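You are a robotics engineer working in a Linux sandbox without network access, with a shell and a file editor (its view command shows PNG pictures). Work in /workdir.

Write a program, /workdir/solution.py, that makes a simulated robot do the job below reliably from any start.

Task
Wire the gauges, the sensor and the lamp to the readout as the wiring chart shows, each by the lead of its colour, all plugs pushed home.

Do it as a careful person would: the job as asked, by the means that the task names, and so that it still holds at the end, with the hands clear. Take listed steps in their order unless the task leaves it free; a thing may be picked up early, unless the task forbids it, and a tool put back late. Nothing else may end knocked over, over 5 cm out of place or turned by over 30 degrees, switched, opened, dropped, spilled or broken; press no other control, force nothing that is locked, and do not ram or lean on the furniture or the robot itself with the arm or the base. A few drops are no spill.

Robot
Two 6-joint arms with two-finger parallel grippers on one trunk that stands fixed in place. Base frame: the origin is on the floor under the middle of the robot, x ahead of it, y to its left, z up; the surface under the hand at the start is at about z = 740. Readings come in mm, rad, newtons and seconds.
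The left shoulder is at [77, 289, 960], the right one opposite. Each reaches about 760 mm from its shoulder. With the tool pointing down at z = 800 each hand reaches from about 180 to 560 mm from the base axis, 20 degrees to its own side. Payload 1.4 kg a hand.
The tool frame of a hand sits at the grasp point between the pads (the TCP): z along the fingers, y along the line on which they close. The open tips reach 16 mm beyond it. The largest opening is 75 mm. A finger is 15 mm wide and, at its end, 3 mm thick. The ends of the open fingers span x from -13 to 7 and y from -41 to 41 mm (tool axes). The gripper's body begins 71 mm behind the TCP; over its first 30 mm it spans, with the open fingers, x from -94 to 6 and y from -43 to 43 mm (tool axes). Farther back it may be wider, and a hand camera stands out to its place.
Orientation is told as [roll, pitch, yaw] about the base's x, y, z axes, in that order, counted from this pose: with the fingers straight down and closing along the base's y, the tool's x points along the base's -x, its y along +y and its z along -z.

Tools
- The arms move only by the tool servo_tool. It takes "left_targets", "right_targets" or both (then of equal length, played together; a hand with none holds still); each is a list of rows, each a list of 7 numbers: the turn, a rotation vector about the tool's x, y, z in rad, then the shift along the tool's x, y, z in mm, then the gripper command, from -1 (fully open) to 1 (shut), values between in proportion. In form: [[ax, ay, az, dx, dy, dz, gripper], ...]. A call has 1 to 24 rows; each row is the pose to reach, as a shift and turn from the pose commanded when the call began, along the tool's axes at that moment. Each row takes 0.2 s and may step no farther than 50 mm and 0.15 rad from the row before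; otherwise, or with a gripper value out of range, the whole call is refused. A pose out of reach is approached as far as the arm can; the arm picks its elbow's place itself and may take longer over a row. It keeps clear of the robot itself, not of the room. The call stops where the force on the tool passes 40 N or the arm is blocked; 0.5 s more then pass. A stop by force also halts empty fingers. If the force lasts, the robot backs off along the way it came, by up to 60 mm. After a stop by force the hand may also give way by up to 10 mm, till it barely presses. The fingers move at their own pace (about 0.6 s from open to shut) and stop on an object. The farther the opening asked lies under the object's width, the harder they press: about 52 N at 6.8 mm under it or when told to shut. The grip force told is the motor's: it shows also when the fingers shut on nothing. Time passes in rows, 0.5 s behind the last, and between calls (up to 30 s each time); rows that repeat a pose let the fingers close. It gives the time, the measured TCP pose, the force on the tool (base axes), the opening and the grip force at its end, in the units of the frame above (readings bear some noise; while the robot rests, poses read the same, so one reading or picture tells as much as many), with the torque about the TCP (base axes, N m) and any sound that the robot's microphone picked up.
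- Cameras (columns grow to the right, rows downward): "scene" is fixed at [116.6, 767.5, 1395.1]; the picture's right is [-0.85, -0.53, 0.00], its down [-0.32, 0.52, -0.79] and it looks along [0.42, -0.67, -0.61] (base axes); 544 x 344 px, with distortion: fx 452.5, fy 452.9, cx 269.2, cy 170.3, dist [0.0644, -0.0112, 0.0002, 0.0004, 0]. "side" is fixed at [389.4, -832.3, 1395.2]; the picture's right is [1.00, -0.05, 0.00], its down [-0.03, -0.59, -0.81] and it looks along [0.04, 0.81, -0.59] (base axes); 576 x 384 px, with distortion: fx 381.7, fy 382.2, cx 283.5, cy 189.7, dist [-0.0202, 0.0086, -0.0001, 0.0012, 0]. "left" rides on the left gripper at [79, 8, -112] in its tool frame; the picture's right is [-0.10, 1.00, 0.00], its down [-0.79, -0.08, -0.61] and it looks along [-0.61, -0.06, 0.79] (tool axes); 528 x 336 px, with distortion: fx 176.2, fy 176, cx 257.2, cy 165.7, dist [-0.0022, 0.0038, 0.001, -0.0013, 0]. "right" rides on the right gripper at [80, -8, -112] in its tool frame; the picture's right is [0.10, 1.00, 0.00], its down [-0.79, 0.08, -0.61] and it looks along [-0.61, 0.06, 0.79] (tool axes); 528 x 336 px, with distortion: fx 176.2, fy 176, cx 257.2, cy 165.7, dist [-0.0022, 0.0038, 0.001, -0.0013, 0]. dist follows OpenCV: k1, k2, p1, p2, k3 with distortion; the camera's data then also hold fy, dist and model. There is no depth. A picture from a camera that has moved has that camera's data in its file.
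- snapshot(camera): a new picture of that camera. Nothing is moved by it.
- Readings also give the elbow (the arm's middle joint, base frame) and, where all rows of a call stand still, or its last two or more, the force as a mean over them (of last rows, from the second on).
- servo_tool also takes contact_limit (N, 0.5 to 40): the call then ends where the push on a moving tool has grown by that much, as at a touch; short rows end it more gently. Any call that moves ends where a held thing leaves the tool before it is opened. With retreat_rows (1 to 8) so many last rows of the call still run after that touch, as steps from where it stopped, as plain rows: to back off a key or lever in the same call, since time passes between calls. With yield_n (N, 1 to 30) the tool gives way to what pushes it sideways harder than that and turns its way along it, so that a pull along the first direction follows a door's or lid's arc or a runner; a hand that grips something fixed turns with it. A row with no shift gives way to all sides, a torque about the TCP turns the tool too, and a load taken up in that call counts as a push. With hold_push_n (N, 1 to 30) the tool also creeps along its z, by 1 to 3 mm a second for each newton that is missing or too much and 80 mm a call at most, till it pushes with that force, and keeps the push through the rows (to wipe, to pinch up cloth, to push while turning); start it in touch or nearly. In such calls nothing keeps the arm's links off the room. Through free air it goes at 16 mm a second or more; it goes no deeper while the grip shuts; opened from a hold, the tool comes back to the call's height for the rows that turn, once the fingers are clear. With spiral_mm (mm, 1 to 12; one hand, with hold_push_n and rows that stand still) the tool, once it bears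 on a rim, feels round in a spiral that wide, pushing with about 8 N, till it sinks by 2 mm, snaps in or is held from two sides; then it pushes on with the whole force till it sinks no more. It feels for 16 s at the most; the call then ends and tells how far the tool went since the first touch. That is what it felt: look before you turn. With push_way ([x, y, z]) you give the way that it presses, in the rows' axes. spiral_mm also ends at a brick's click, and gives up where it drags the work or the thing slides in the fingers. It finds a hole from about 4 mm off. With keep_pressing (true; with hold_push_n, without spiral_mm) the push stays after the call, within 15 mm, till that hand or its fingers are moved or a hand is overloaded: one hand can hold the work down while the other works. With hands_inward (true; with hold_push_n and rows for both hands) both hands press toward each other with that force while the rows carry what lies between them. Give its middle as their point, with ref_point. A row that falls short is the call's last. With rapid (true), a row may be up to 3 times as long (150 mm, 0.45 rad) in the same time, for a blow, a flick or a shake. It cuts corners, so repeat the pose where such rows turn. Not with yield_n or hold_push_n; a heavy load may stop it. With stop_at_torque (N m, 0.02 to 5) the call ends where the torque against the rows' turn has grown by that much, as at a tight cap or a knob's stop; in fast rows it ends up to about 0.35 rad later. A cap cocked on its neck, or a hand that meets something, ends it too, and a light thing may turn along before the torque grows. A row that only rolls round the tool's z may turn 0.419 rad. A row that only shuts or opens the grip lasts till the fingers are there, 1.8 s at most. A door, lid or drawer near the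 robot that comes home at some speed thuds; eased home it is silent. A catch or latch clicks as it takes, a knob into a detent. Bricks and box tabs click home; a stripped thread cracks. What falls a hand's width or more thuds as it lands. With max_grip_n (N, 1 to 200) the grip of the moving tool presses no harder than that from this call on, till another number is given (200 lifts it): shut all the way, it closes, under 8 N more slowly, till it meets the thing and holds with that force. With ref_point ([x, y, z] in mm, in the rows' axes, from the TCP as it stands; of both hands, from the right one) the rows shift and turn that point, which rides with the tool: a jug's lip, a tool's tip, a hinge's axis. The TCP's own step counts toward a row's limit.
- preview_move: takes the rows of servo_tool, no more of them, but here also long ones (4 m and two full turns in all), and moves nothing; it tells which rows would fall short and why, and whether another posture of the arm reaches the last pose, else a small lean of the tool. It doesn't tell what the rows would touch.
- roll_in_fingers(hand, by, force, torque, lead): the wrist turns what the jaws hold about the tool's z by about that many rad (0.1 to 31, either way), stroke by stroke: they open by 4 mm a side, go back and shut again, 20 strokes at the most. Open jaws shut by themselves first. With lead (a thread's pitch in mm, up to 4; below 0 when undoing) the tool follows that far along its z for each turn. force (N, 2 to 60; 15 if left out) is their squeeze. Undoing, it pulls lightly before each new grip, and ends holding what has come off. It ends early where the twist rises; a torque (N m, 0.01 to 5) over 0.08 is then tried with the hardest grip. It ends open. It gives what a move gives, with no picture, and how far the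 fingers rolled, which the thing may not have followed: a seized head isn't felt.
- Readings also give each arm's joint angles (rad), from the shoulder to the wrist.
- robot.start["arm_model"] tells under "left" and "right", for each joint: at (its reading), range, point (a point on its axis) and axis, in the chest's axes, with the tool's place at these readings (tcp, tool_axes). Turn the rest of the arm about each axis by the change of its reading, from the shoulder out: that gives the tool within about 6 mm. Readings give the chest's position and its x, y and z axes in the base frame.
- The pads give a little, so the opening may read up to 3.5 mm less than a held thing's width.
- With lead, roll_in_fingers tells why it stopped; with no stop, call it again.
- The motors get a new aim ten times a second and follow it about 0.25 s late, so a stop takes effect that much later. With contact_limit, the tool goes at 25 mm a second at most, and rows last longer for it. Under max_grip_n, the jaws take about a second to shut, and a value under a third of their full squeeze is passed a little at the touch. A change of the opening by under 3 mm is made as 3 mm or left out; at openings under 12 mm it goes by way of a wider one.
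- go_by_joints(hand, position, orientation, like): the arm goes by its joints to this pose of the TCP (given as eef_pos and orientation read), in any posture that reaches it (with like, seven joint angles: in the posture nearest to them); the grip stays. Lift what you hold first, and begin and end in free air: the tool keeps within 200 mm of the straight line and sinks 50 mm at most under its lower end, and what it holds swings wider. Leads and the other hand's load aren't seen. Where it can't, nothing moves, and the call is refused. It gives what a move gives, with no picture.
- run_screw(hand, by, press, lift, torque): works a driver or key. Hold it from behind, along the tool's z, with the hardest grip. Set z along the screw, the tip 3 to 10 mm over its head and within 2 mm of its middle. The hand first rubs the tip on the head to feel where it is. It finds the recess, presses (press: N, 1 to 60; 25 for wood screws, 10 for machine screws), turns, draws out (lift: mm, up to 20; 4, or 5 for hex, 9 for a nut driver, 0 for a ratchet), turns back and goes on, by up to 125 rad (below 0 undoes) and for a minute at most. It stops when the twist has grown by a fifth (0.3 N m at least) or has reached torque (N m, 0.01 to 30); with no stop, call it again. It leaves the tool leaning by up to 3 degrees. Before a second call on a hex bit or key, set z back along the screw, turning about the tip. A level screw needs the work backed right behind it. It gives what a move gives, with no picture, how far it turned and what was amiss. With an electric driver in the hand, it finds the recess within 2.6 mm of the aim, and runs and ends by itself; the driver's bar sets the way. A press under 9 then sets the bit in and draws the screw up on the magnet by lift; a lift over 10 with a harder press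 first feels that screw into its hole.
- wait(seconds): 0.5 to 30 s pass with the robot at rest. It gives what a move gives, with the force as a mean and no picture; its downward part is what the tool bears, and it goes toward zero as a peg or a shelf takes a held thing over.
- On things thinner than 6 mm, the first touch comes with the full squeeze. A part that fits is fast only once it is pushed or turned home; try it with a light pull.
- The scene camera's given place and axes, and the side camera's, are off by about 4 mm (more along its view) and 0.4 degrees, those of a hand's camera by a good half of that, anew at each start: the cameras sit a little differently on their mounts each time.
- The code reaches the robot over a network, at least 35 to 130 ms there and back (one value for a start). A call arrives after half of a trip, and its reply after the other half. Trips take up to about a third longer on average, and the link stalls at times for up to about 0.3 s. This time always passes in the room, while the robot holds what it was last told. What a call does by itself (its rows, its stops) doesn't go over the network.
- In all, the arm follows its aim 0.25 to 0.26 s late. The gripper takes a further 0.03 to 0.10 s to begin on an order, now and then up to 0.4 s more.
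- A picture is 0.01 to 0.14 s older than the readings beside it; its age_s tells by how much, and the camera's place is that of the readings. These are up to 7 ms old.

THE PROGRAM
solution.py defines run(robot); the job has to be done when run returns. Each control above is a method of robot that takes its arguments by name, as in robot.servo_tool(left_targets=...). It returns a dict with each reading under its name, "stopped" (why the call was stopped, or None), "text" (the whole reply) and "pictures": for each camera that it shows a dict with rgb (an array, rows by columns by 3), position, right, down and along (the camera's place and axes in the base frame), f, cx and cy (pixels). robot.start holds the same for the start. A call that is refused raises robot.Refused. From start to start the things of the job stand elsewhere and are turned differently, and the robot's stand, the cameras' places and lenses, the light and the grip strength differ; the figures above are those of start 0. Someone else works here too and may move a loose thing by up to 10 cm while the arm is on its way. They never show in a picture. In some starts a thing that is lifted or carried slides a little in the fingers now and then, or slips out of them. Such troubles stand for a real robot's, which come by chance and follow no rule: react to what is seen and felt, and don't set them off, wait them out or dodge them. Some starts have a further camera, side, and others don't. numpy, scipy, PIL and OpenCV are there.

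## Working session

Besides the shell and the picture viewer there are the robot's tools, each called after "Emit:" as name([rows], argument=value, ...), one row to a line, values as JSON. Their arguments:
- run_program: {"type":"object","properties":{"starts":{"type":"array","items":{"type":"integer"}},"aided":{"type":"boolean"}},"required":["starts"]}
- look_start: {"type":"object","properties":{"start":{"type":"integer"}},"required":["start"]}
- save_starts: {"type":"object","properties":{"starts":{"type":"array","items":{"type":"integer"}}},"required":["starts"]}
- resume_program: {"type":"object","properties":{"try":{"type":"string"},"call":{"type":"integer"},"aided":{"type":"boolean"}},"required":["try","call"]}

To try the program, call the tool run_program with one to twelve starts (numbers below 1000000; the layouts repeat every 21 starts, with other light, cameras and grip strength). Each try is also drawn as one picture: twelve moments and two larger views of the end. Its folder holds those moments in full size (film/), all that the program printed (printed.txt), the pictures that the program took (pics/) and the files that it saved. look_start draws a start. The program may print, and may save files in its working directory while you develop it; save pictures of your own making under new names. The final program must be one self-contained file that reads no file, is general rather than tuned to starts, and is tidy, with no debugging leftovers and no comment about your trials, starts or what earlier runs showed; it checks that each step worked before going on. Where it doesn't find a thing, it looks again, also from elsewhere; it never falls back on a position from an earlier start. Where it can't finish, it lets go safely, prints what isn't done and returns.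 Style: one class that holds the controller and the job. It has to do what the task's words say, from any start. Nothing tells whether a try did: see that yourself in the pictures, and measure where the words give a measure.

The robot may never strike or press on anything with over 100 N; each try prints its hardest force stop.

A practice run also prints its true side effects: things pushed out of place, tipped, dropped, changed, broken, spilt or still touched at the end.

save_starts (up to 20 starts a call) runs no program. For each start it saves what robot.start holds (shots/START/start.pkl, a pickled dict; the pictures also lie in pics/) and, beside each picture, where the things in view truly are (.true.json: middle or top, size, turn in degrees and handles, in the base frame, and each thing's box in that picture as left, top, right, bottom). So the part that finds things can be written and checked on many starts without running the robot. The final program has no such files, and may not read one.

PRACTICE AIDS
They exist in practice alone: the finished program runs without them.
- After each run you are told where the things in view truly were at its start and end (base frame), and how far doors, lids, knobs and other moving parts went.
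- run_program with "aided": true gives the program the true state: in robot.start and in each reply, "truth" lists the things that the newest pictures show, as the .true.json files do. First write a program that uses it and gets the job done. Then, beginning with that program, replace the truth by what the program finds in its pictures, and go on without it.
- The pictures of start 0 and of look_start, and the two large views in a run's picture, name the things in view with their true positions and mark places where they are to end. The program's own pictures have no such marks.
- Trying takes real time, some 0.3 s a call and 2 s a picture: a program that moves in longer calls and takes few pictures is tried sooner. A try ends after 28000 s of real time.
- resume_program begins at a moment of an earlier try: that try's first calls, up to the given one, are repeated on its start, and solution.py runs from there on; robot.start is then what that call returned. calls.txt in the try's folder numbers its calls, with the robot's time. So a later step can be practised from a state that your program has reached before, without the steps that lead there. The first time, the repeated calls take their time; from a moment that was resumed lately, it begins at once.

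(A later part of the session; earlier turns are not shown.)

```bash
cd /workdir && cat src/30_job.py
```

```text
# ---------------------------------------------------------------- the robot and its job

class Wiring:
    """The controller and the job.

    The arms' readings are some millimetres and degrees off.  Every picture of the bench from a
    hand's camera gives a fix on that error, and all goals are true poses in the bench frame.
    """

    def __init__(self, robot):
        self.robot, self.reading = robot, robot.start
        start, pictures = robot.start, robot.start["pictures"]
        self.fixed_cameras = [name for name in pictures if name not in HANDS]
        self.to_bench = inverse(locate_bench([View.of(pictures[c]) for c in self.fixed_cameras]))
        chest = self.to_bench @ pose(np.transpose(start["chest axes"]), start["chest position"])
        self.chain = {hand: Chain.of(start["arm_model"][hand], chest) for hand in HANDS}
        self.aim = {hand: self.read(hand) for hand in HANDS}
        self.opening = dict.fromkeys(HANDS, FULL_OPENING)
        self.fixes = {hand: [] for hand in HANDS}
        self.error_model = dict.fromkeys(HANDS)
        self.mounting = {hand: find_mounting([self.in_tool_frame(hand, pictures[hand])])
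                         for hand in HANDS}
        self.held = dict.fromkeys(HANDS)        # the plug's pose in the tool frame
        self.seated = {}                        # socket: colour
        self.maps = {}                          # colour: where on the table it was seen
        self.tether = None                      # where the lead in work leaves its seated plug

    # ------------------------------------------------------------ where the hands are

    def read(self, hand):
        rotation = Rotation.from_euler("xyz", self.reading[f"{hand}_orientation"]).as_matrix()
        return self.to_bench @ pose(rotation * (-1, 1, -1), self.reading[f"{hand}_eef_pos"])

    def angles(self, hand):
        return np.array(self.reading[f"{hand}_joint angles"])[JOINTS]

    def width(self, hand):
        return self.reading[f"{hand}_gripper_width"]

    def error_causes(self, hand, angles):
        """How offsets of the joints, the tool and the bench move the tool, each scaled to its size."""
        tool, jacobian = self.chain[hand].jacobian(angles)
        bench = np.eye(6)
        bench[:3, 3:] = np.cross(np.eye(3), tool[:3, 3]).T
        return np.hstack([jacobian * np.radians([0.5, 0.5, 0.7, 2, 2, 2]),
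                          np.kron(np.eye(2), tool[:3, :3]) * sizes(3, 1.5),
                          bench * sizes((10, 10, 2), (0.2, 0.2, 1.5))])

    @staticmethod
    def error_link(first, second):
        """The covariance between the errors in two postures, each given as (angles, causes)."""
        apart = np.sum((first[0] - second[0]) ** 2)
        local = np.exp(-apart / 0.8) + 0.2 * np.exp(-apart / 0.03)
        return first[1] @ second[1].T + local * spread(1.5, 0.5)

    def add_fix(self, hand, error, covariance):
        angles, fixes = self.angles(hand), self.fixes[hand]
        for fix in fixes:
            fix[2] += spread(0.4, 0.1) * np.exp(-np.sum((fix[0][0] - angles) ** 2))
        fixes.append([(angles, self.error_causes(hand, angles)), error, covariance])
        del fixes[:-50]
        links = np.block([[self.error_link(a[0], b[0]) + a[2] * (a is b) for b in fixes]
                          for a in fixes])
        self.error_model[hand] = np.linalg.inv(links)

    def error(self, hand, angles):
        """The nudge from the read pose to the true one in a posture, and its covariance."""
        posture, fixes = (angles, self.error_causes(hand, angles)), self.fixes[hand]
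        covariance = self.error_link(posture, posture)
        if not fixes:
            return np.zeros(6), covariance
        links = np.hstack([self.error_link(posture, fix[0]) for fix in fixes])
        gain = links @ self.error_model[hand]
        return gain @ np.concatenate([fix[1] for fix in fixes]), covariance - gain @ links.T

    def where(self, hand):
        return nudge(self.read(hand), self.error(hand, self.angles(hand))[0])

    def posture_for(self, hand, goal):
        """The pose to be read and the joint angles that truly put the tool at the goal, or None."""
        chain = self.chain[hand]
        angles = chain.solve(goal)
        for _ in range(2):
            if angles is None:
                return None
            read = nudge(goal, -self.error(hand, angles)[0])
            angles = chain.solve(read, angles)
        return None if angles is None else (read, angles)

    def spheres(self, hand):
        spheres = self.chain[hand].spheres(self.angles(hand), self.width(hand))
        spheres[:, :3] = carry(self.where(hand) @ inverse(self.read(hand)), spheres[:, :3])
        return spheres

    # ------------------------------------------------------------ looking

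    def in_tool_frame(self, hand, picture):
        return View.of(picture).moved(inverse(self.read(hand)) @ self.to_bench)

    def look(self, hand):
        """A view from the hand's camera, set right by the bench wherever that shows."""
        return self.place(hand, self.robot.snapshot(camera=hand)["pictures"][hand])

    def place(self, hand, picture):
        tool = self.where(hand)
        view = self.in_tool_frame(hand, picture).moved(tool @ shift(self.mounting[hand]))
        for other in HANDS:
            view.block(self.spheres(other))
        if self.held[hand] is not None:
            view.block([(*carry(tool @ self.held[hand], (0, 0, z)), 13) for z in (-30, -15, 0, 15)])
        doubt = self.error(hand, self.angles(hand))[1] + spread(1.5, 0.5)
        correction, covariance, backing = register(view, tool[:3, 3], doubt)
        if backing >= 15:
            self.add_fix(hand, difference(correction @ tool, self.read(hand)), 2 * covariance)
            view = view.moved(self.where(hand) @ inverse(tool))
        self.note(hand, view, backing, difference(correction @ tool, tool))
        return view

    def note(self, *args):
        pass

    # ------------------------------------------------------------ moving

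    def servo(self, hand, poses, pressing=False, **options):
        """Play poses, as they are to be read; tells whether all were played.

        In free air the poses count from where the tool is, so its lag does not add up.
        """
        for first in range(0, len(poses), 24):
            rows = [twist_of(inverse(self.aim[hand]) @ goal)[[3, 4, 5, 0, 1, 2]].tolist()
                    + [1 - 2 * self.opening[hand] / FULL_OPENING] for goal in poses[first:first + 24]]
            self.reading = self.robot.servo_tool(**{f"{hand}_targets": rows}, **options)
            halted = self.reading["stopped"] or "out of reach" in self.reading["text"]
            self.aim[hand] = poses[first + len(rows) - 1]
            if halted:
                self.aim[hand] = self.read(hand)
                return False
        if not pressing:
            self.aim[hand] = self.read(hand)
        return True

    def glide(self, hand, *goals, step=20, **options):
        """Move straight through true poses."""
        poses = [self.aim[hand]]
        for goal in goals:
            posture = self.posture_for(hand, goal)
            if posture is None:
                raise Trouble(f"the {hand} hand cannot reach its goal")
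            poses += between(poses[-1], posture[0], step, 0.1)
        return self.servo(hand, poses[1:], **options)

    def settle(self, hand, goal, within=0.5):
        """Go to a true pose and take up the lag of the soft joints."""
        for _ in range(3):
            if not self.glide(hand, goal):
                raise Trouble(f"the {hand} hand was stopped")
            if np.abs(difference(goal, self.where(hand)) / sizes(within, within)).max() < 1:
                return

    def grip(self, hand, opening, force=200):
        self.opening[hand] = opening
        self.servo(hand, [self.aim[hand]] * 2, pressing=True, max_grip_n=force)

    def obstacles(self):
        boxes = [*HOUSINGS.values(), *FITTINGS, CHART_ROOM]
        for name in self.seated:
            x, y, z = SOCKETS[name]
            boxes.append((x - 44, x, y - 8, y + 8, z + 8) if name in DEVICE_SOCKETS
                         else (x - 8, x + 8, y - 8, y + 8, z + 44))
        low, high = box_limits(boxes)
        shelf = carry(self.to_bench, np.reshape(SHELF, (3, 2)).T)
        return np.vstack([low, shelf[0]]), np.vstack([high, shelf[1]])

    def clearance(self, hand, angles, opening, held=None):
        """How far the arm in this posture, with what it holds, keeps off everything that stands."""
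        chain = self.chain[hand]
        read = chain.links(angles)[0]
        tool = nudge(read, self.error(hand, angles)[0])
        spheres = chain.spheres(angles, opening)
        spheres[:, :3] = carry(tool @ inverse(read), spheres[:, :3])
        over_table = (spheres[:, 2] - spheres[:, 3])[spheres[:, 3] > 7].min()
        if held is not None:
            plug = carry(tool @ held, [(0, 0, -9), (0, 0, 9), (0, 0, 26)])
            spheres = np.vstack([spheres, np.c_[plug, (9, 9, 3)]])
        return min(over_table, (box_distance(spheres[:, :3], *self.obstacles()) - spheres[:, 3]).min())

    def room(self, hand, goals, opening):
        """The least clearance (mm) or joint slack (degrees) at these poses; -1 if out of reach."""
        least = np.inf
        for goal in goals:
            posture = self.posture_for(hand, goal)
            if posture is None:
                return -1
            least = min(least, self.chain[hand].slack(posture[1]),
                        self.clearance(hand, posture[1], opening))
            if least < 0:
                break
        return least

    def travel(self, hand, goal, via=()):
        """Rise, swing over by way of those poses `via` that are in reach, and come down to the goal."""
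        chain, here, held = self.chain[hand], self.where(hand), self.held[hand]
        opening = self.opening[hand] if held is None else 16
        best = (-np.inf, None, None)
        for height, back in ((100, 0), (100, 40), (150, 0), (150, 60), (70, 30), (230, 0), (230, 60),
                             (250, 130)):
            raised = [shift(*back * unit(chain.points[0, :2] - p[:2, 3]), max(0, height - p[2, 3])) @ p
                      for p in (here, *via, goal)]
            stops = [self.posture_for(hand, p) for p in (*raised, goal)]
            if any(stops[k] is None for k in (0, -2, -1)):
                continue
            over = [stops[0][1]]
            for _, angles in filter(None, stops[1:-1]):
                over += list(np.linspace(over[-1], angles,
                                         2 + int(np.abs(angles - over[-1]).max() / 0.1)))[1:]
            ends = [chain.solve(p, stop[1])
                    for stop, end in ((stops[0], self.read(hand)), (stops[-2], stops[-1][0]))
                    for p in between(stop[0], end, 20, 1)[:-1]]
            if any(angles is None for angles in ends):
                continue
            way = [chain.links(angles)[0] for angles in over]
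            room = min([self.clearance(hand, angles, opening, held) - 15 for angles in over]
                       + [self.clearance(hand, angles, opening) for angles in ends])
            if held is not None and self.tether is not None:
                spans = [np.linalg.norm(p[:3, 3] - self.tether) for p in (self.read(hand), *way)]
                room = min(room, max(LEAD_SPAN, spans[0] + 15) - max(spans))
            if room > best[0]:
                best = (room, way, stops)
            if room > 0:
                break
        room, way, stops = best
        if room < -12:
            raise Trouble(f"the {hand} hand finds no free way")
        poses = [self.aim[hand]]
        for waypoint in (stops[0][0], *way[1:-1], stops[-2][0], stops[-1][0]):
            poses += between(poses[-1], waypoint, 35, 0.14)
        if not self.servo(hand, poses[1:]):
            raise Trouble(f"the {hand} hand was stopped on its way")

    def bring(self, hand, goal):
        """Carry a lead to the goal, round the instruments so that it hooks on none of them."""
        here, side = self.where(hand), SIDE[hand]
        x, y = here[:2, 3]
        via = []
        if x > DEVICE_SOCKETS["lamp"][0]:
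            y = side * max(side * y, OUTSIDE)
            via.append(shift(0, y - here[1, 3], 0) @ here)
        if x > LANE:
            via.append(pose(goal[:3, :3], (LANE, y, 0)))
        if goal[0, 3] > LANE and abs(goal[1, 3]) < OUTSIDE - 50:
            via.append(pose(goal[:3, :3], (LANE, goal[1, 3], 0)))
        self.travel(hand, goal, via)

    def bear(self, hand, goal, point, force):
        """Command a true pose, and as much more as the soft joints give to a push at the point."""
        posture = self.posture_for(hand, goal)
        if posture is None:
            raise Trouble(f"the {hand} hand cannot reach its goal")
        chain, angles = self.chain[hand], posture[1]
        torques = chain.jacobian(angles)[1].T @ np.r_[force, np.cross(point - goal[:3, 3], force)]
        target = chain.links(angles + torques / STIFFNESS)[0]
        for step in between(self.aim[hand], target, 30, 0.12):
            self.servo(hand, [step], pressing=True)

    # ------------------------------------------------------------ finding the leads

    def chart_table(self, view):
        """Enter what the view shows of the table into the maps of the leads."""
        grid, pixels, seen = table_map(view, LEAD_RADIUS, MAP_STEP)
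        seen &= np.linalg.norm(grid - view.eye, axis=-1) < 3.2 * view.eye[2]
        for colour in PIN_LENGTH:
            marks = sample(likeness(view.rgb, colour).astype(np.float32), pixels)
            self.maps[colour] = np.where(seen, marks, self.maps[colour])

    def gaps(self, colour, unknown):
        """A map of the distance to the other leads; `unknown` tells whether unseen parts count."""
        others = np.max([marks for other, marks in self.maps.items() if other != colour], 0)
        free = np.uint8(np.nan_to_num(others, nan=unknown) < 0.35)
        return MAP_STEP * cv2.distanceTransform(free, cv2.DIST_L2, 3)

    def survey(self, hand, colour):
        """Look over the hand's side of the table; after each look, give the plugs found so far."""
        plugs = []
        self.maps = {name: np.full(MAP_SHAPE, np.nan, np.float32) for name in PIN_LENGTH}
        for x, y, z, heading, tilt in VIEWPOINTS:
            goal = tool_pose((x, SIDE[hand] * y, z), SIDE[hand] * heading, tilt)
            if self.room(hand, [goal], FULL_OPENING) < 5:
                continue
            self.opening[hand] = GRASP_OPENING
            self.travel(hand, goal)
            self.grip(hand, FULL_OPENING)
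            view = self.look(hand)
            self.chart_table(view)
            for score, plug in find_plugs(view, colour):
                if all(np.linalg.norm(plug[:2, 3] - other[:2, 3]) > 20 for other in plugs):
                    plugs.append(plug)
                    self.note_plug('found %.2f' % score, plug, 0)
            yield plugs

    # ------------------------------------------------------------ taking a plug

    @staticmethod
    def grasp_pose(plug, tilt, yaw):
        """The tool's pose on a lying plug; with no yaw, the camera is on the side of the lead."""
        tool = tool_pose((0, 0, 0), heading_of(plug) + yaw, tilt)
        across = carry(plug, (0, 0, -3)) - carry(tool, GRIP_POINT)
        return shift(*across[:2], plug[2, 3] - 6 - carry(tool, FINGERTIPS)[:, 2].min()) @ tool

    def plan_grasp(self, hand, plug, ways, margin=3):
        """The first of these ways that has room, or None."""
        for way in ways:
            tool = self.grasp_pose(plug, *way)
            outward = shift(*3 * margin * unit(tool[:2, 3] - self.chain[hand].points[0, :2]), HOVER)
            if (self.room(hand, [tool, shift(0, 0, HOVER) @ tool], GRASP_OPENING) > margin
                    and self.posture_for(hand, outward @ tool)):
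                return way
        return None

    def pick(self, hand, colour, plug, way):
        self.opening[hand] = GRASP_OPENING
        self.travel(hand, shift(0, 0, HOVER) @ self.grasp_pose(plug, *way))
        view = self.look(hand)
        found = find_plugs(view, colour, plug[:2, 3], 26)
        if not found or found[0][1][:3, 2] @ plug[:3, 2] < 0.8:
            raise Trouble(f"the {colour} plug is not where it was")
        unsure = self.error(hand, self.angles(hand))[1][2, 2]
        plug, doubt = found[0][1], spread((np.sqrt(0.5 + unsure), 3, 3), (5, 2, 2))
        for height in (30, 17, 0, None):
            plug, doubt, share = fit_plug(view, colour, plug, doubt + spread((0.4, 0.8, 0.8), 1))
            self.note_plug('table', plug, share)
            if height is None:
                break
            tool = self.grasp_pose(plug, *way)
            if self.room(hand, [tool], GRASP_OPENING) < -1:
                raise Trouble(f"there is no room round the {colour} plug")
            self.glide(hand, shift(0, 0, height) @ tool, step=10)
            view = self.look(hand)
        held = inverse(self.where(hand)) @ plug
        self.grip(hand, 0)
        if not 12.5 < self.width(hand) < 17.5:
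            self.grip(hand, GRASP_OPENING)
            raise Trouble(f"the fingers missed the {colour} plug")
        self.held[hand] = squared(held)
        self.note_plug('held', held, share)
        self.look(hand)
        self.glide(hand, shift(0, 0, 45) @ tool)

    def pinch(self, hand, colour, plug, spot, way):
        """Take a lead by its cable, at a spot that is given like a lying plug."""
        self.opening[hand] = GRASP_OPENING + 0.3 * abs(wrap(2 * way[1]) / 2)
        self.travel(hand, shift(0, 0, HOVER) @ self.grasp_pose(spot, *way))
        for height in (25, 10):
            view = self.look(hand)
            tint = likeness(view.rgb, colour).astype(np.float32)
            score, spot = find_cable(lambda points: sample(tint, view.project(points)), spot, 16)
            self.note_plug('cable %.2f' % score, spot, 0)
            if score < 0.3:
                raise Trouble(f"the {colour} lead is not where it was")
            tool = self.grasp_pose(spot, *way)
            self.glide(hand, shift(0, 0, height) @ tool, step=10)
        for height in range(4, -17, -3):
            self.glide(hand, shift(0, 0, height) @ tool, pressing=True)
            self.show(hand, 'down', shift(0, 0, height) @ tool)
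            if self.where(hand)[2, 3] - tool[2, 3] > height + 3:
                break
        self.grip(hand, 0)
        self.show(hand, 'pinched')
        if not 1.5 < self.width(hand) < 7:
            self.grip(hand, GRASP_OPENING)
            self.glide(hand, shift(0, 0, 20) @ tool)
            raise Trouble(f"the fingers missed the {colour} lead")
        ahead = lying_plug(*tool[:2, 3], heading_of(tool) - 180 * (abs(way[1]) > 90))
        self.held[hand] = squared(inverse(tool) @ ahead
                                  @ shift(0, 0, np.linalg.norm(plug[:2, 3] - spot[:2, 3])))
        self.glide(hand, shift(0, 0, 20) @ tool)

    def note_plug(self, *args):
        pass

    def plan_rest(self, hand, colour):
        """A free place to lay the held plug, where it can be taken from behind."""
        gaps, held = self.gaps(colour, 1), self.held[hand]
        now, shoulder = self.where(hand) @ held, self.chain[hand].points[0]
        flip = 180 * (pin_angle(held) > 0)
        options = []
        for x in range(-60, 141, 20):
            for y in SIDE[hand] * np.arange(140, 441, 20):
                span = 0 if self.tether is None else np.linalg.norm((x, y) - self.tether[:2])
                for roll in range(-90, 91, 15):
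                    if abs(wrap(roll + flip)) > 105:
                        continue
                    plug = lying_plug(x, y, bearing((x, y) - shoulder[:2]) + roll)
                    free = at_places(gaps, carry(plug, [(0, 0, z) for z in (-40, -20, 0, 20)]))
                    turned = abs(wrap(heading_of(plug) + flip - heading_of(now)))
                    cost = (4 * max(0, 32 - free[1:].min()) + max(0, 15 - free[0]) + 0.5 * turned
                            + 0.12 * np.linalg.norm(plug[:2, 3] - now[:2, 3])
                            + 0.5 * max(0, abs(roll) - 55) + 0.5 * max(0, SIDE[hand] * roll - 30)
                            + 3 * max(0, span - LEAD_SPAN + 50))
                    options.append((cost, plug))
        for _, plug in sorted(options, key=lambda option: option[0])[:400]:
            rest = plug @ turn([0, 0, np.radians(flip)])
            tools = (self.grasp_pose(plug, *DEVICE_WAY), rest @ inverse(held))
            if self.room(hand, [*tools, *(shift(0, 0, 90) @ tool for tool in tools)], 80) > 8:
                return rest
        raise Trouble(f"there is no place to lay the {colour} plug")

    def put_down(self, hand, colour):
        rest = self.plan_rest(hand, colour)
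        self.note_plug('rest', rest, 0)
        tool = rest @ inverse(self.held[hand])
        self.bring(hand, shift(0, 0, 30) @ tool)
        self.look(hand)
        self.glide(hand, shift(0, 0, 1) @ tool, step=10)
        self.let_go(hand, GRASP_OPENING)
        self.glide(hand, shift(0, 0, 40) @ tool)

    def let_go(self, hand, opening):
        self.grip(hand, opening)
        self.held[hand] = None

    def options(self, hand, colour, plugs, ways):
        """What can be done with these plugs, the best first, as (ready, action, arguments)."""
        gaps = self.gaps(colour, 0)
        room = {id(plug): at_places(gaps, carry(plug, [(0, 0, -12), (0, 0, 8)])).min() for plug in plugs}
        plugs = sorted(plugs, key=lambda plug: -room[id(plug)])
        for plug in plugs:
            way = self.plan_grasp(hand, plug, ways)
            if way and room[id(plug)] > 14:
                yield True, self.pick, (plug, way)
        for plug in plugs:
            way = self.plan_grasp(hand, plug, OTHER_WAYS)
            if way:
                yield False, self.pick, (plug, way)
        marks = np.nan_to_num(self.maps[colour])
        for margin in (10, 3, 0):
            for plug in plugs:
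                spots = [spot for spot in trace_cable(marks, plug) if at_places(gaps, spot[:3, 3]) > 18]
                for spot in spots:
                    way = self.plan_grasp(hand, spot, CABLE_WAYS, margin)
                    if way:
                        yield False, self.pinch, (plug, spot, way)
                        break

    def fetch(self, hand, colour, ways, skip):
        """Take a loose plug in one of these ways, or else lay it better; tells which was done.

        So many of the best options are skipped, since they have just failed.
        """
        for plugs in self.survey(hand, colour):
            best = next(self.options(hand, colour, plugs, ways), (False,))
            if best[0] or len(plugs) >= (2 if self.tether is None else 1):
                break
        options = list(islice(self.options(hand, colour, plugs, ways), skip + 1))
        if not options:
            raise Trouble(f"no {colour} plug is found within reach")
        ready, action, arguments = options[skip % len(options)]
        print('  option', ready, action.__name__, arguments[-1])
        action(hand, colour, *arguments)
        if not ready:
            self.put_down(hand, colour)
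        return ready

    # ------------------------------------------------------------ plugging in

    def plan_socket(self, hand, name):
        """The socket's frame, turned about its axis so that the arm has room."""
        if name in DEVICE_SOCKETS:
            return socket_frame(name)
        frames = [tool_pose(SOCKETS[name], heading) for heading in range(-60, 61, 10)]
        return max(frames, key=lambda frame: min(12, self.room(
            hand, [frame @ shift(0, 0, z) @ inverse(self.held[hand]) for z in (-20, -75)], 26))
            - 0.05 * abs(heading_of(frame)))

    def stand_up(self, hand, colour):
        """Turn the held plug in a light grip, against the readout's end, till its pin points down."""
        wall = tool_pose((-25, SIDE[hand] * HOUSINGS["readout"][3], 0), -SIDE[hand] * 90)
        held, start = self.held[hand], pin_angle(self.held[hand])
        length = PLUG_HALF[2] + (held[:3, 3] - PIVOT) @ held[:3, 2]
        reach = length + PIN_LENGTH[colour]

        def at(share, gap=0, tip=16):
            """The tool's pose when this share of the turn is made."""
            lean = np.radians(60 * (1 - share))
            tilt = np.radians(start + 60 + share * (READOUT_TILT - start - 60))
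            out = max(reach * np.sin(lean), length * np.sin(lean) + 6 * np.cos(lean))
            return (wall @ shift(out + gap, 0, -tip - reach * np.cos(lean))
                    @ turn([0, -tilt, 0]) @ shift(-PIVOT))

        self.travel(hand, at(0, 14))
        self.look(hand)
        self.glide(hand, at(0, 2))
        self.grip(hand, 0, LIGHT_GRIP)
        self.look(hand)
        for shares in np.linspace(0, 1, 9)[1:].reshape(4, 2):
            self.glide(hand, *(at(share) for share in shares), step=5, pressing=True)
            self.show(hand,'pivot',at(shares[-1])); self.look(hand)
        self.bear(hand, at(1, 0, 5), at(1)[:3, 3], -3 * wall[:3, 0])
        self.show(hand,'flat',at(1,0,5)); self.look(hand)
        self.grip(hand, 0)
        tool = self.where(hand)
        height = carry(tool, PIVOT)[2] - length + PLUG_HALF[2]
        self.held[hand] = squared(inverse(tool) @ wall @ shift(PLUG_HALF[0], 0, -height))
        self.note_plug('held', self.held[hand], 0)
        self.glide(hand, at(1, 8, 12), at(1, 8, 60))
        self.look(hand)

    def insert(self, hand, colour, name):
        socket = self.plan_socket(hand, name)
        tip = self.held[hand] @ shift(0, 0, PLUG_HALF[2] + PIN_LENGTH[colour])

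        def goal(spot, depth):
            return socket @ shift(*spot, depth) @ inverse(tip)

        def place():
            return (inverse(socket) @ self.where(hand) @ tip)[:3, 3]

        def press(spot, force):
            self.bear(hand, goal(spot, max(place()[2], -1) + 1.2), socket[:3, 3], force * socket[:3, 2])
            print('  press', force, place(), self.reading[hand + '_ft_force'], 'snap' in self.reading['text'])

        self.bring(hand, goal((0, 0), -30))
        self.look(hand)
        self.glide(hand, goal((0, 0), -14))
        self.look(hand)
        spots, depths = list(SEARCH), []
        for spot in spots:
            for depth in (-8, -4):
                self.glide(hand, goal(spot, depth))
            for force in (0, 2, 4, 4, 6):
                press(spot, force)
            depths.append(place()[2])
            if depths[-1] > min(min(depths), FACE_DEPTH) + 3:
                break
            if depths[-1] < max(depths) - 3:
                spots.insert(len(depths), spots[np.argmax(depths)])
                depths[np.argmax(depths)] = depths[-1]
            self.bear(hand, goal(spot, -6), socket[:3, 3], np.zeros(3))
        else:
            self.glide(hand, goal((0, 0), -25))
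            raise Trouble(f"the {colour} pin did not find its socket")
        spot = place()[:2]
        for force in range(9, 40, 3):
            press(spot, force)
            if "snap" in self.reading["text"]:
                break
        self.bear(hand, goal(spot, place()[2] - 3), socket[:3, 3], np.zeros(3))
        print('  unloaded', place(), self.reading[hand + '_ft_force'])
        self.let_go(hand, 27)
        self.seated[name] = colour
        self.look(hand)
        self.glide(hand, shift(0, 0, 20) @ self.where(hand) @ shift(0, 0, -30))
        self.look(hand)

    # ------------------------------------------------------------ the job

    def connect(self, hand, colour, name):
        """Put a loose plug of this colour into the socket; tells whether that worked."""
        failures = 0
        for _ in range(ATTEMPTS):
            try:
                ways = [DEVICE_WAY] if name in DEVICE_SOCKETS else READOUT_WAYS
                if not self.fetch(hand, colour, ways, failures):
                    failures = 0
                    continue
                self.mark(f'{name}_held')
                if name in READOUT_SOCKETS:
                    self.stand_up(hand, colour)
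                    self.mark(f'{name}_up')
                self.insert(hand, colour, name)
                self.mark(f'{name}_done')
                return True
            except Trouble as trouble:
                print(f"Trying again: {trouble}.")
                failures += 1
                if self.held[hand] is not None:
                    self.put_down(hand, colour)
        return False

    def park(self, hand):
        self.opening[hand] = GRASP_OPENING
        self.travel(hand, tool_pose((-60, SIDE[hand] * 420, 200), SIDE[hand] * 10))

    def wire(self):
        for hand in HANDS:
            self.look(hand)
            self.park(hand)
        for colour, device, channel in WIRING:
            hand = "left" if DEVICE_SOCKETS[device][1] > 0 else "right"
            self.colour = colour
            if device not in self.seated:
                self.tether = None
                if not self.connect(hand, colour, device):
                    continue
            self.tether = np.subtract(DEVICE_SOCKETS[device], (44, 0, 0))
            if channel not in self.seated:
                self.connect(hand, colour, channel)
                self.park(hand)
```

```bash
cd /workdir && cat src/10_vision.py src/20_plugs.py
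```

```text
# ---------------------------------------------------------------- vision

@dataclass
class View:
    """A picture with its camera; `blocked` marks where the robot hides the scene."""

    rgb: np.ndarray
    frame: np.ndarray
    focal: np.ndarray
    centre: np.ndarray
    lens: np.ndarray
    blocked: np.ndarray

    @classmethod
    def of(cls, picture):
        rotation = nearest_rotation(np.array([picture[k] for k in ("right", "down", "along")]).T)
        return cls(picture["rgb"].astype(np.float32), pose(rotation, picture["position"]),
                   np.array([picture["f"], picture.get("fy", picture["f"])]),
                   np.array([picture["cx"], picture["cy"]]),
                   np.array(picture.get("dist", np.zeros(5)), float),
                   np.zeros(picture["rgb"].shape[:2], np.float32))

    @property
    def eye(self):
        return self.frame[:3, 3]

    def moved(self, correction):
        return replace(self, frame=correction @ self.frame)

    def project(self, points):
        local = (np.asarray(points, float) - self.eye) @ self.frame[:3, :3]
        depth = np.maximum(local[..., 2], 1.0)
        x, y = local[..., 0] / depth, local[..., 1] / depth
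        k1, k2, p1, p2, k3 = self.lens
        r = np.minimum(x * x + y * y, 3.5)
        gain = 1 + r * (k1 + r * (k2 + r * k3))
        return self.centre + self.focal * np.stack(
            [x * gain + 2 * p1 * x * y + p2 * (r + 2 * x * x),
             y * gain + 2 * p2 * x * y + p1 * (r + 2 * y * y)], -1)

    def rays(self, pixels):
        normal = (np.asarray(pixels, float).reshape(-1, 1, 2) - self.centre) / self.focal
        normal = cv2.undistortPoints(normal, np.eye(3), self.lens).reshape(-1, 2)
        return unit(np.c_[normal, np.ones(len(normal))] @ self.frame[:3, :3].T)

    def sees(self, pixels):
        return sample(self.blocked, pixels, outside=1.0) < 0.01

    def block(self, spheres):
        """Mark the picture where these spheres are."""
        around = np.linspace(0, 2 * np.pi, 12, endpoint=False)[:, None]
        for *middle, radius in spheres:
            way = middle - self.eye
            distance = np.linalg.norm(way)
            if way @ self.frame[:3, 2] < 1.2 * radius:
                continue
            a = unit(np.cross(way, self.frame[:3, 1]))
            rim = np.cos(around) * a + np.sin(around) * np.cross(way / distance, a)
            rim = self.project(middle + rim * radius / np.sqrt(1 - (radius / distance) ** 2))
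            cv2.fillConvexPoly(self.blocked, np.clip(rim, -9999, 9999).round().astype(np.int32), 1)


def sample(image, pixels, outside=None, method=cv2.INTER_LINEAR):
    """The image's values at pixels of any shape; beyond its border `outside`, or the border's."""
    shape = pixels.shape[:-1]
    flat = np.clip(pixels, -9999, 9999).reshape(-1, 2).astype(np.float32)
    count = len(flat)
    flat = np.vstack([flat, np.zeros((1024 - count % 1024, 2), np.float32)]).reshape(-1, 1024, 2)
    border = cv2.BORDER_REPLICATE if outside is None else cv2.BORDER_CONSTANT
    values = cv2.remap(image, flat, None, method, borderMode=border, borderValue=outside or 0)
    return values.reshape((-1,) + image.shape[2:])[:count].reshape(shape + image.shape[2:])


def ramp(values, low, high):
    return np.clip((values - low) / (high - low), 0, 1)


def likeness(rgb, colour):
    """For each pixel, from 0 to 1, how much it has this colour."""
    hue, saturation, value = np.moveaxis(cv2.cvtColor(rgb / 255, cv2.COLOR_RGB2HSV), -1, 0)
    if colour == "black":
        around = cv2.morphologyEx(cv2.blur(value, (3, 3)), cv2.MORPH_CLOSE, np.ones((41, 41)))
        value = value / (around + 0.02)
        return ramp(value, 0.7, 0.3) * ramp(saturation * value, 0.2, 0.1)
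    off = np.abs((hue - HUES[colour] + 180) % 360 - 180)
    width = 25 if colour in ("blue", "green") else 12
    return ramp(off, width + 2, width - 4) * ramp(saturation, 0.22, 0.52) * ramp(value, 0.08, 0.16)


def image_normals(view, points, ways):
    pixels = view.project(points)
    along = unit(view.project(points + 0.5 * ways) - pixels)
    return pixels, along, np.stack([-along[..., 1], along[..., 0]], -1)


def find_edges(view, points, ways, reach):
    """Search across each projected edge for the picture's; gives pixels, normals, strength."""
    pixels, along, normal = image_normals(view, points, ways)
    steps = np.arange(-reach - 1, reach + 1.01, 0.25)
    grid = (pixels[:, None, None] + normal[:, None, None] * steps[:, None, None]
            + along[:, None, None] * np.array([-1.0, 0, 1])[:, None])
    profile = sample(view.rgb, grid, method=cv2.INTER_CUBIC).mean(2)
    change = np.linalg.norm(profile[:, 6:] - profile[:, :-6], axis=2)
    peak = change.argmax(1)
    inner = np.clip(peak, 1, change.shape[1] - 2)
    a, b, c = (change[np.arange(len(peak)), inner + k] for k in (-1, 0, 1))
    offset = steps[inner + 3] + 0.125 * (a - c) / np.minimum(a - 2 * b + c, -1e-6)
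    found = pixels + normal * offset[:, None]
    clear = view.sees(found + 2 * normal) & view.sees(found - 2 * normal)
    return found, normal, np.where((peak == inner) & clear, b, 0)


def edge_evidence(view, points, ways, weights, frames, blur):
    """For each of the frames, how well the picture's edges back the edges carried by it."""
    image = cv2.GaussianBlur(view.rgb, (0, 0), blur)
    across = blur * image_normals(view, points, ways)[2]
    pixels = view.project(points @ frames[:, :3, :3].swapaxes(1, 2) + frames[:, None, :3, 3])
    change = np.linalg.norm(sample(image, pixels + across) - sample(image, pixels - across), axis=2)
    return ((np.minimum(change, 35) - 12) * view.sees(pixels)) @ weights


def fit_step(view, frame, points, found, normals, weights, scale, prior):
    """One robust step that moves `frame` (in its own axes) so that its points meet the picture's.

    The prior is the frame that was expected and the inverse of its covariance.
    """
    pixels = view.project(carry(frame, points))
    error = ((found - pixels) * normals).sum(1)
    slope = np.stack([((view.project(carry(frame, points + step)) - pixels) * normals).sum(1) * 10
                      for step in 0.1 * np.eye(3)], 1)
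    jacobian = np.c_[slope, np.cross(points, slope)]
    weights = weights / (1 + (error / scale) ** 2) ** 2
    expected, information = prior
    total = jacobian.T @ (jacobian * weights[:, None]) + information
    pull = jacobian.T @ (weights * error) + information @ twist_of(inverse(frame) @ expected)
    return frame @ screw(np.linalg.solve(total, pull)), error, total


def spread(millimetres, degrees):
    """The covariance of a pose with these standard deviations."""
    return np.diag(sizes(millimetres, degrees) ** 2)


def bench_edges(view):
    """The edges of the housings and of the display that this view can see, and their weights.

    Edges that crowd together in the picture are easily mistaken and count for little.
    """
    low, high = box_limits(HOUSINGS.values())
    parts = [box_outline((a + b) / 2, (b - a) / 2, HOUSING_ROUNDING, view.eye, 4)
             for a, b in zip(low, high)]
    x0, x1, y0, y1 = DISPLAY
    top = HOUSINGS["readout"][4]
    long = [(x, y, top) for x in (x0, x1) for y in np.linspace(y0 + 3, y1 - 3, 28)]
    short = [(x, y, top) for y in (y0, y1) for x in np.linspace(x0 + 3, x1 - 3, 7)]
    parts.append((np.array(long + short), np.repeat(np.eye(3)[[1, 0]], [56, 14], 0), np.ones(70)))
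    points, ways, outer = (np.concatenate(part) for part in zip(*parts))
    keep = ~hidden(points, view.eye, low + 1.5, high - 1.5) & view.sees(view.project(points))
    keep &= ((points - view.eye) @ view.frame[:3, 2] > 25)
    keep &= ~hidden(points, view.eye, *box_limits(FITTINGS, HOUSINGS["lamp"][4]))
    points, ways, outer = points[keep], ways[keep], outer[keep]
    pixels, along, normal = image_normals(view, points, ways)
    apart = pixels - pixels[:, None]
    along, across = (np.abs(np.einsum("ijk,ik->ij", apart, way)) for way in (along, normal))
    in_line = ((along < 4) & (across < 0.7)).sum(1)
    beside = ((along < 4) & (across < 4)).sum(1) > in_line
    weights = np.where(outer, 1.0, 0.3) * np.where(points[:, 2] < 3, 0.7, 1)
    weights *= np.where(beside, 0.2, 1)
    keep = np.arange(len(points)) % np.maximum(in_line // 2, 1) == 0
    return points[keep], ways[keep], weights[keep]


def socket_frame(name):
    """At the socket's mouth, with z the way in."""
    return tool_pose(SOCKETS[name], 0, 90 if name in DEVICE_SOCKETS else 0)


def find_socket(view, name, reach=2.0):
    """The pixel of a socket's dark hole in its light ring, or None."""
    frame = socket_frame(name)
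    radius = 3.0 if name in WIDE_SOCKETS else 2.0
    around = np.linspace(0, 2 * np.pi, 12, endpoint=False)
    circle = np.c_[np.cos(around), np.sin(around), np.zeros(12)]
    hole, ring = (view.project(carry(frame, circle * r)) for r in (0.45 * radius, radius + 0.8))
    if (unit(frame[:3, 3] - view.eye) @ frame[:3, 2] < 0.3 or np.ptp(ring, axis=0).min() < 3.5
            or not view.sees(ring).all()):
        return None
    steps = np.arange(-reach, reach + 0.01, 0.1)
    moves = np.stack(np.meshgrid(steps, steps), -1).reshape(-1, 1, 2)
    grey = np.log(view.rgb.mean(2) + 10)
    inside, outside = (sample(grey, p + moves, method=cv2.INTER_CUBIC) for p in (hole, ring))
    score = outside.mean(1) - inside.mean(1)
    best = score.argmax()
    even = (outside[best] - inside[best].mean()).min() > 0.3 * score[best]
    if score[best] < 0.12 or not even or np.abs(moves[best]).max() > reach - 0.15:
        return None
    return view.project(frame[:3, 3]) + moves[best, 0]


def fit_bench(view, pivot, doubt, frame):
    """Fit the bench, first taken to have its pivot at `frame`, to the picture.

    Gives that frame, its covariance and the weight of the edges that back it.
    """
    prior = (shift(pivot), np.linalg.inv(doubt))
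    points, ways, weights = bench_edges(view.moved(shift(pivot) @ inverse(frame)))
    if len(points) < 10:
        return frame, doubt, 0
    holes = {}
    for reach in (4, 3, 2.5, 2, 1.5, 1.5, 1.5):
        now = view.moved(shift(pivot) @ inverse(frame))
        found, normals, strength = find_edges(now, points, ways, reach)
        if reach == 2:
            holes = {name: find_socket(now, name) for name in SOCKETS}
            holes = {name: pixel for name, pixel in holes.items() if pixel is not None}
        spots = np.reshape([SOCKETS[name] for name in holes], (-1, 3)).repeat(2, 0)
        pixels = np.reshape(list(holes.values()), (-1, 2)).repeat(2, 0)
        trust = np.r_[weights * ramp(strength, 8, 30), np.full(len(spots), 6.0)]
        frame, error, total = fit_step(
            view, frame, np.vstack([points, spots]) - pivot, np.vstack([found, pixels]),
            np.vstack([normals, np.tile(np.eye(2), (len(holes), 1))]), 2 * trust, reach / 2, prior)
    return frame, np.linalg.inv(total), trust @ np.exp(-(error / 0.7) ** 2)


def register(view, pivot, doubt):
    """Correct a view's pose by the bench that it shows.

    The view may be off by a shift and a turn about the pivot, of the covariance `doubt`.
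    Gives the correction, its covariance and the weight of the edges that back it.
    """
    points, ways, weights = bench_edges(view)
    if len(points) < 10:
        return np.eye(4), doubt, 0
    root, dice = np.linalg.cholesky(doubt), np.random.default_rng(0)
    guess, starts = np.zeros(6), [shift(pivot)]
    for width, blur in ((1.3, 3.0), (0.4, 2.0), (0.15, 1.2)):
        draws = guess + width * dice.standard_normal((600, 6))
        frames = np.array([shift(pivot) @ screw(root @ draw) @ shift(-pivot) for draw in draws])
        score = edge_evidence(view, points, ways, weights, frames, blur) - 4 * (draws ** 2).sum(1)
        guess = draws[score.argmax()]
    starts.append(shift(pivot) @ screw(root @ guess))
    fits = [fit_bench(view, pivot, doubt, start) for start in starts]
    strain = [np.sum(np.linalg.solve(root, twist_of(shift(-pivot) @ fit[0])) ** 2) for fit in fits]
    frame, covariance, backing = fits[np.argmax([fit[2] for fit in fits] - 0.5 * np.array(strain))]
    return shift(pivot) @ inverse(frame), covariance, backing


def locate_bench(views):
    """The bench frame in the base frame, from views given in the base frame."""
    marks = {"blue": "micrometer", "green": "ring gauge", "yellow": "sensor"}
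    grid = np.stack(np.meshgrid(np.arange(200, 520, 5.0), np.arange(-260, 260, 5.0),
                                [TABLE_HEIGHT], indexing="ij"), -1).reshape(-1, 3)
    score = np.zeros(len(grid))
    for view in views:
        for colour, name in marks.items():
            x0, x1, y0, y1, top = HOUSINGS[name]
            spots = [(x, y, z) for y in np.linspace(y0 + 6, y1 - 6, 4)
                     for x, z in ((x0, 8), (x0, 30), (x0 + 6, top), (x0 + 25, top), (x1 - 5, top))]
            image = cv2.GaussianBlur(likeness(view.rgb, colour), (0, 0), 1.5)
            score += sample(image, view.project(grid[:, None] + spots), outside=0.0).mean(1)
    rough = shift(grid[score.argmax()])
    steps = np.arange(-36, 37, 3.0)
    frames = np.array([shift(x, y, 0) @ turn([0, 0, np.radians(angle)])
                       for x in steps for y in steps for angle in range(-6, 7, 2)])
    score = np.zeros(len(frames))
    for view in views:
        view = view.moved(inverse(rough))
        points, ways, weights = bench_edges(view)
        if len(points):
            score += edge_evidence(view, points[::2], ways[::2], weights[::2], frames, 1.5)
    return rough @ frames[score.argmax()]


def on_table(points, margin):
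    x0, x1, y0, y1 = TABLE
    x, y = points[..., 0], points[..., 1]
    return (x > x0 + margin) & (x < x1 - margin) & (y > y0 + margin) & (y < y1 - margin)


def on_plane(view, pixels, height):
    rays = view.rays(pixels)
    return view.eye + rays * (height - view.eye[2]) / np.minimum(rays[:, 2:], -1e-3)


def table_map(view, height, step, middle=None, size=None):
    """Points of a level plane over the table, their pixels, and which of them the view sees."""
    if middle is None:
        bounds = np.reshape(TABLE, (2, 2))
        middle, size = bounds.mean(1), np.ptp(bounds, axis=1) / 2
    xs, ys = (np.arange(-s, s + 0.01, step) + m for s, m in zip(size * np.ones(2), middle))
    grid = np.stack(np.meshgrid(xs, ys, [height]), -1)[:, :, 0]
    pixels = view.project(grid)
    seen = view.sees(pixels) & on_table(grid, 2) & ((grid - view.eye) @ view.frame[:3, 2] > 20)
    low, high = box_limits([*HOUSINGS.values(), *FITTINGS, CHART_ROOM])
    seen[seen] = ~hidden(grid[seen], view.eye, low - 1, high + 1)
    return grid, pixels, seen


def at_places(chart, points):
    """The values of a map of the whole table at these points."""
    return sample(chart, (points[..., :2] - (TABLE[0], TABLE[2])) / MAP_STEP, outside=0.0)


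def plug_outline(view, plug):
    """The silhouette of a plug's body: points and ways in its frame, pixels, outward normals."""
    points, ways, outer = box_outline(np.zeros(3), PLUG_HALF, PLUG_ROUNDING,
                                      carry(inverse(plug), view.eye), 3)
    points, ways = points[outer], ways[outer]
    pixels, _, normals = image_normals(view, carry(plug, points), ways @ plug[:3, :3].T)
    normals *= np.sign(((pixels - view.project(plug[:3, 3])) * normals).sum(1))[:, None]
    return points, ways, pixels, normals


def match_plug(view, tint, dark, plugs, reach, step):
    """Which of these plug poses, shifted in the picture, fits best: score, pose and pixel."""
    steps = np.arange(-reach, reach + 0.01, step)
    moves = np.stack(np.meshgrid(steps, steps), -1).reshape(-1, 1, 2)
    marked = np.maximum(tint, dark)
    best = (-1, None, None)
    for plug in plugs:
        _, _, rim, normals = plug_outline(view, plug)
        middle = view.project(plug[:3, 3])
        inside, outside = (sample(tint, rim + k * normals + moves) for k in (-1.5, 1.5))
        shape = (np.clip(1.6 * (inside - outside), -0.5, 1) * view.sees(rim + moves)).mean(1)
        filled = sample(tint, (rim + middle) / 2 + moves).mean(1)
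        hull = cv2.convexHull((rim + normals).astype(np.float32))
        ends = []
        for sign in (-1, 1):
            line = view.project(carry(plug, [(0, 0, sign * z) for z in range(20, 42, 3)]))
            free = [cv2.pointPolygonTest(hull, tuple(map(float, p)), False) < 0 for p in line]
            ends.append(sample(marked, line + moves) @ free / max(sum(free), 1))
        score = filled * (0.7 * shape + 0.3 * np.clip(1.5 * (ends[0] - ends[1]), -1, 1))
        if score.max() > best[0]:
            best = (score.max(), plug, middle + moves[score.argmax(), 0])
    return best


def find_plugs(view, colour, middle=None, size=None):
    """The plugs of a colour that lie on the table, as (score, pose), the surest first."""
    tint, dark = (likeness(view.rgb, c).astype(np.float32) for c in (colour, "black"))
    grid, pixels, seen = table_map(view, PLUG_HALF[0], 2.0, middle, size)
    bulk = cv2.blur(sample(tint, pixels) * seen, (7, 7))
    peaks = np.argwhere((bulk > 0.55) & (bulk == cv2.dilate(bulk, np.ones((9, 9)))))
    plugs, tried = [], []
    for row, column in sorted(peaks, key=lambda peak: -bulk[tuple(peak)]):
        place = grid[row, column]
        if len(tried) > 40 or any(np.linalg.norm(place - other) < 12 for other in tried):
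            continue
        tried.append(place)
        scale = view.focal[0] / ((place - view.eye) @ view.frame[:3, 2])
        heading = 0
        for turns, reach, step in ((range(0, 360, 15), 14, 2), (range(-9, 10, 3), 3, 0.75)):
            guesses = [lying_plug(*place[:2], heading + angle) for angle in turns]
            score, plug, pixel = match_plug(view, tint, dark, guesses, reach * scale, step * scale)
            place, heading = on_plane(view, pixel, PLUG_HALF[0])[0], heading_of(plug)
            if score < 0.3:
                break
        free = box_distance(place, *box_limits(HOUSINGS.values())) > 5 and on_table(place, 4)
        if score > 0.45 and free:
            plugs.append((score, lying_plug(*place[:2], heading)))
    plugs.sort(key=lambda found: -found[0])
    return [(score, plug) for k, (score, plug) in enumerate(plugs)
            if all(np.linalg.norm(plug[:2, 3] - other[:2, 3]) > 17 for _, other in plugs[:k])]


def fit_plug(view, colour, plug, doubt, reach=3):
    """Refine a plug's pose, of covariance `doubt`, on the edges of its body.

    Gives the pose, its covariance and the share of its outline that the picture backs.
    """
    prior = (plug, np.linalg.inv(doubt))
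    tint = likeness(view.rgb, colour).astype(np.float32)
    for reach in (reach, reach, 2, 2, 1.5, 1.5):
        points, ways, pixels, outward = plug_outline(view, plug)
        found, normals, strength = find_edges(view, carry(plug, points), ways @ plug[:3, :3].T,
                                              reach)
        drop = sample(tint, found - 2 * outward) - sample(tint, found + 2.5 * outward)
        weights = 3 * ramp(strength, 8, 30) * ramp(drop, 0.1, 0.5)
        plug, error, total = fit_step(view, plug, points, found + 0.2 * outward, normals,
                                      weights, reach / 2, prior)
    return plug, np.linalg.inv(total), np.mean((np.abs(error) < 0.7) & (weights > 0.5))


def find_cable(marks_at, spot, reach):
    """The stretch of cable nearest to a spot, and how well it shows; both given like lying plugs."""
    line = np.array([(PLUG_HALF[0] - LEAD_RADIUS, 0, z) for z in range(-10, 11, 2)])
    moves = [(y, angle) for y in np.arange(-reach, reach + 0.1) for angle in range(-30, 31, 10)]
    spots = [lying_plug(*carry(spot, (0, y, 0))[:2], heading_of(spot) + angle) for y, angle in moves]
    scores = marks_at(np.array([carry(other, line) for other in spots])).mean(1)
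    best = np.argmax(scores - 0.1 * np.square(np.divide(moves, (reach, 30))).sum(1))
    return scores[best], spots[best]


def trace_cable(marks, plug):
    """Spots on the cable that leaves a lying plug, from a map of its colour."""
    spots, spot = [], plug @ shift(0, 0, -30)
    for _ in range(12):
        score, spot = find_cable(lambda points: at_places(marks, points), spot @ shift(0, 0, -18), 8)
        if score > 0.3:
            spots.append(spot)
    return spots


def find_mounting(views):
    """How far a hand's camera sits from where it is said to, from views in the tool frame.

    The open fingers are matched as dark wedges before a lighter ground.
    """
    edges = np.vstack([FINGER_EDGES, FINGER_EDGES * (1, -1, 1)])
    points = np.linspace(edges[:, 0], edges[:, 1], 9, axis=1)
    _, _, outward = image_normals(views[0], points, unit(edges[:, 1:] - edges[:, :1]))
    middles = views[0].project(np.repeat([(-2, 39, 5), (-2, -39, 5)], 3, 0))[:, None]
    outward *= np.sign(((views[0].project(points) - middles) * outward).sum(-1, keepdims=True))
    greys = [np.log(view.rgb.mean(2) + 10) for view in views]
    best = np.zeros(3)
    for reach, step in ((11, 1), (1.5, 0.2)):
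        steps = np.arange(-reach, reach + 0.01, step)
        moves = best + np.stack(np.meshgrid(steps, steps, steps), -1).reshape(-1, 3)
        pixels = views[0].project(points.reshape(-1, 3) - moves[:, None])
        across = 0.8 * outward.reshape(-1, 2)
        rise = np.array([sample(grey, pixels + across) - sample(grey, pixels - across)
                         for grey in greys])
        best = moves[np.minimum(rise, 0.4 + 0.3 * rise).mean((0, 2)).argmax()]
    return best
```

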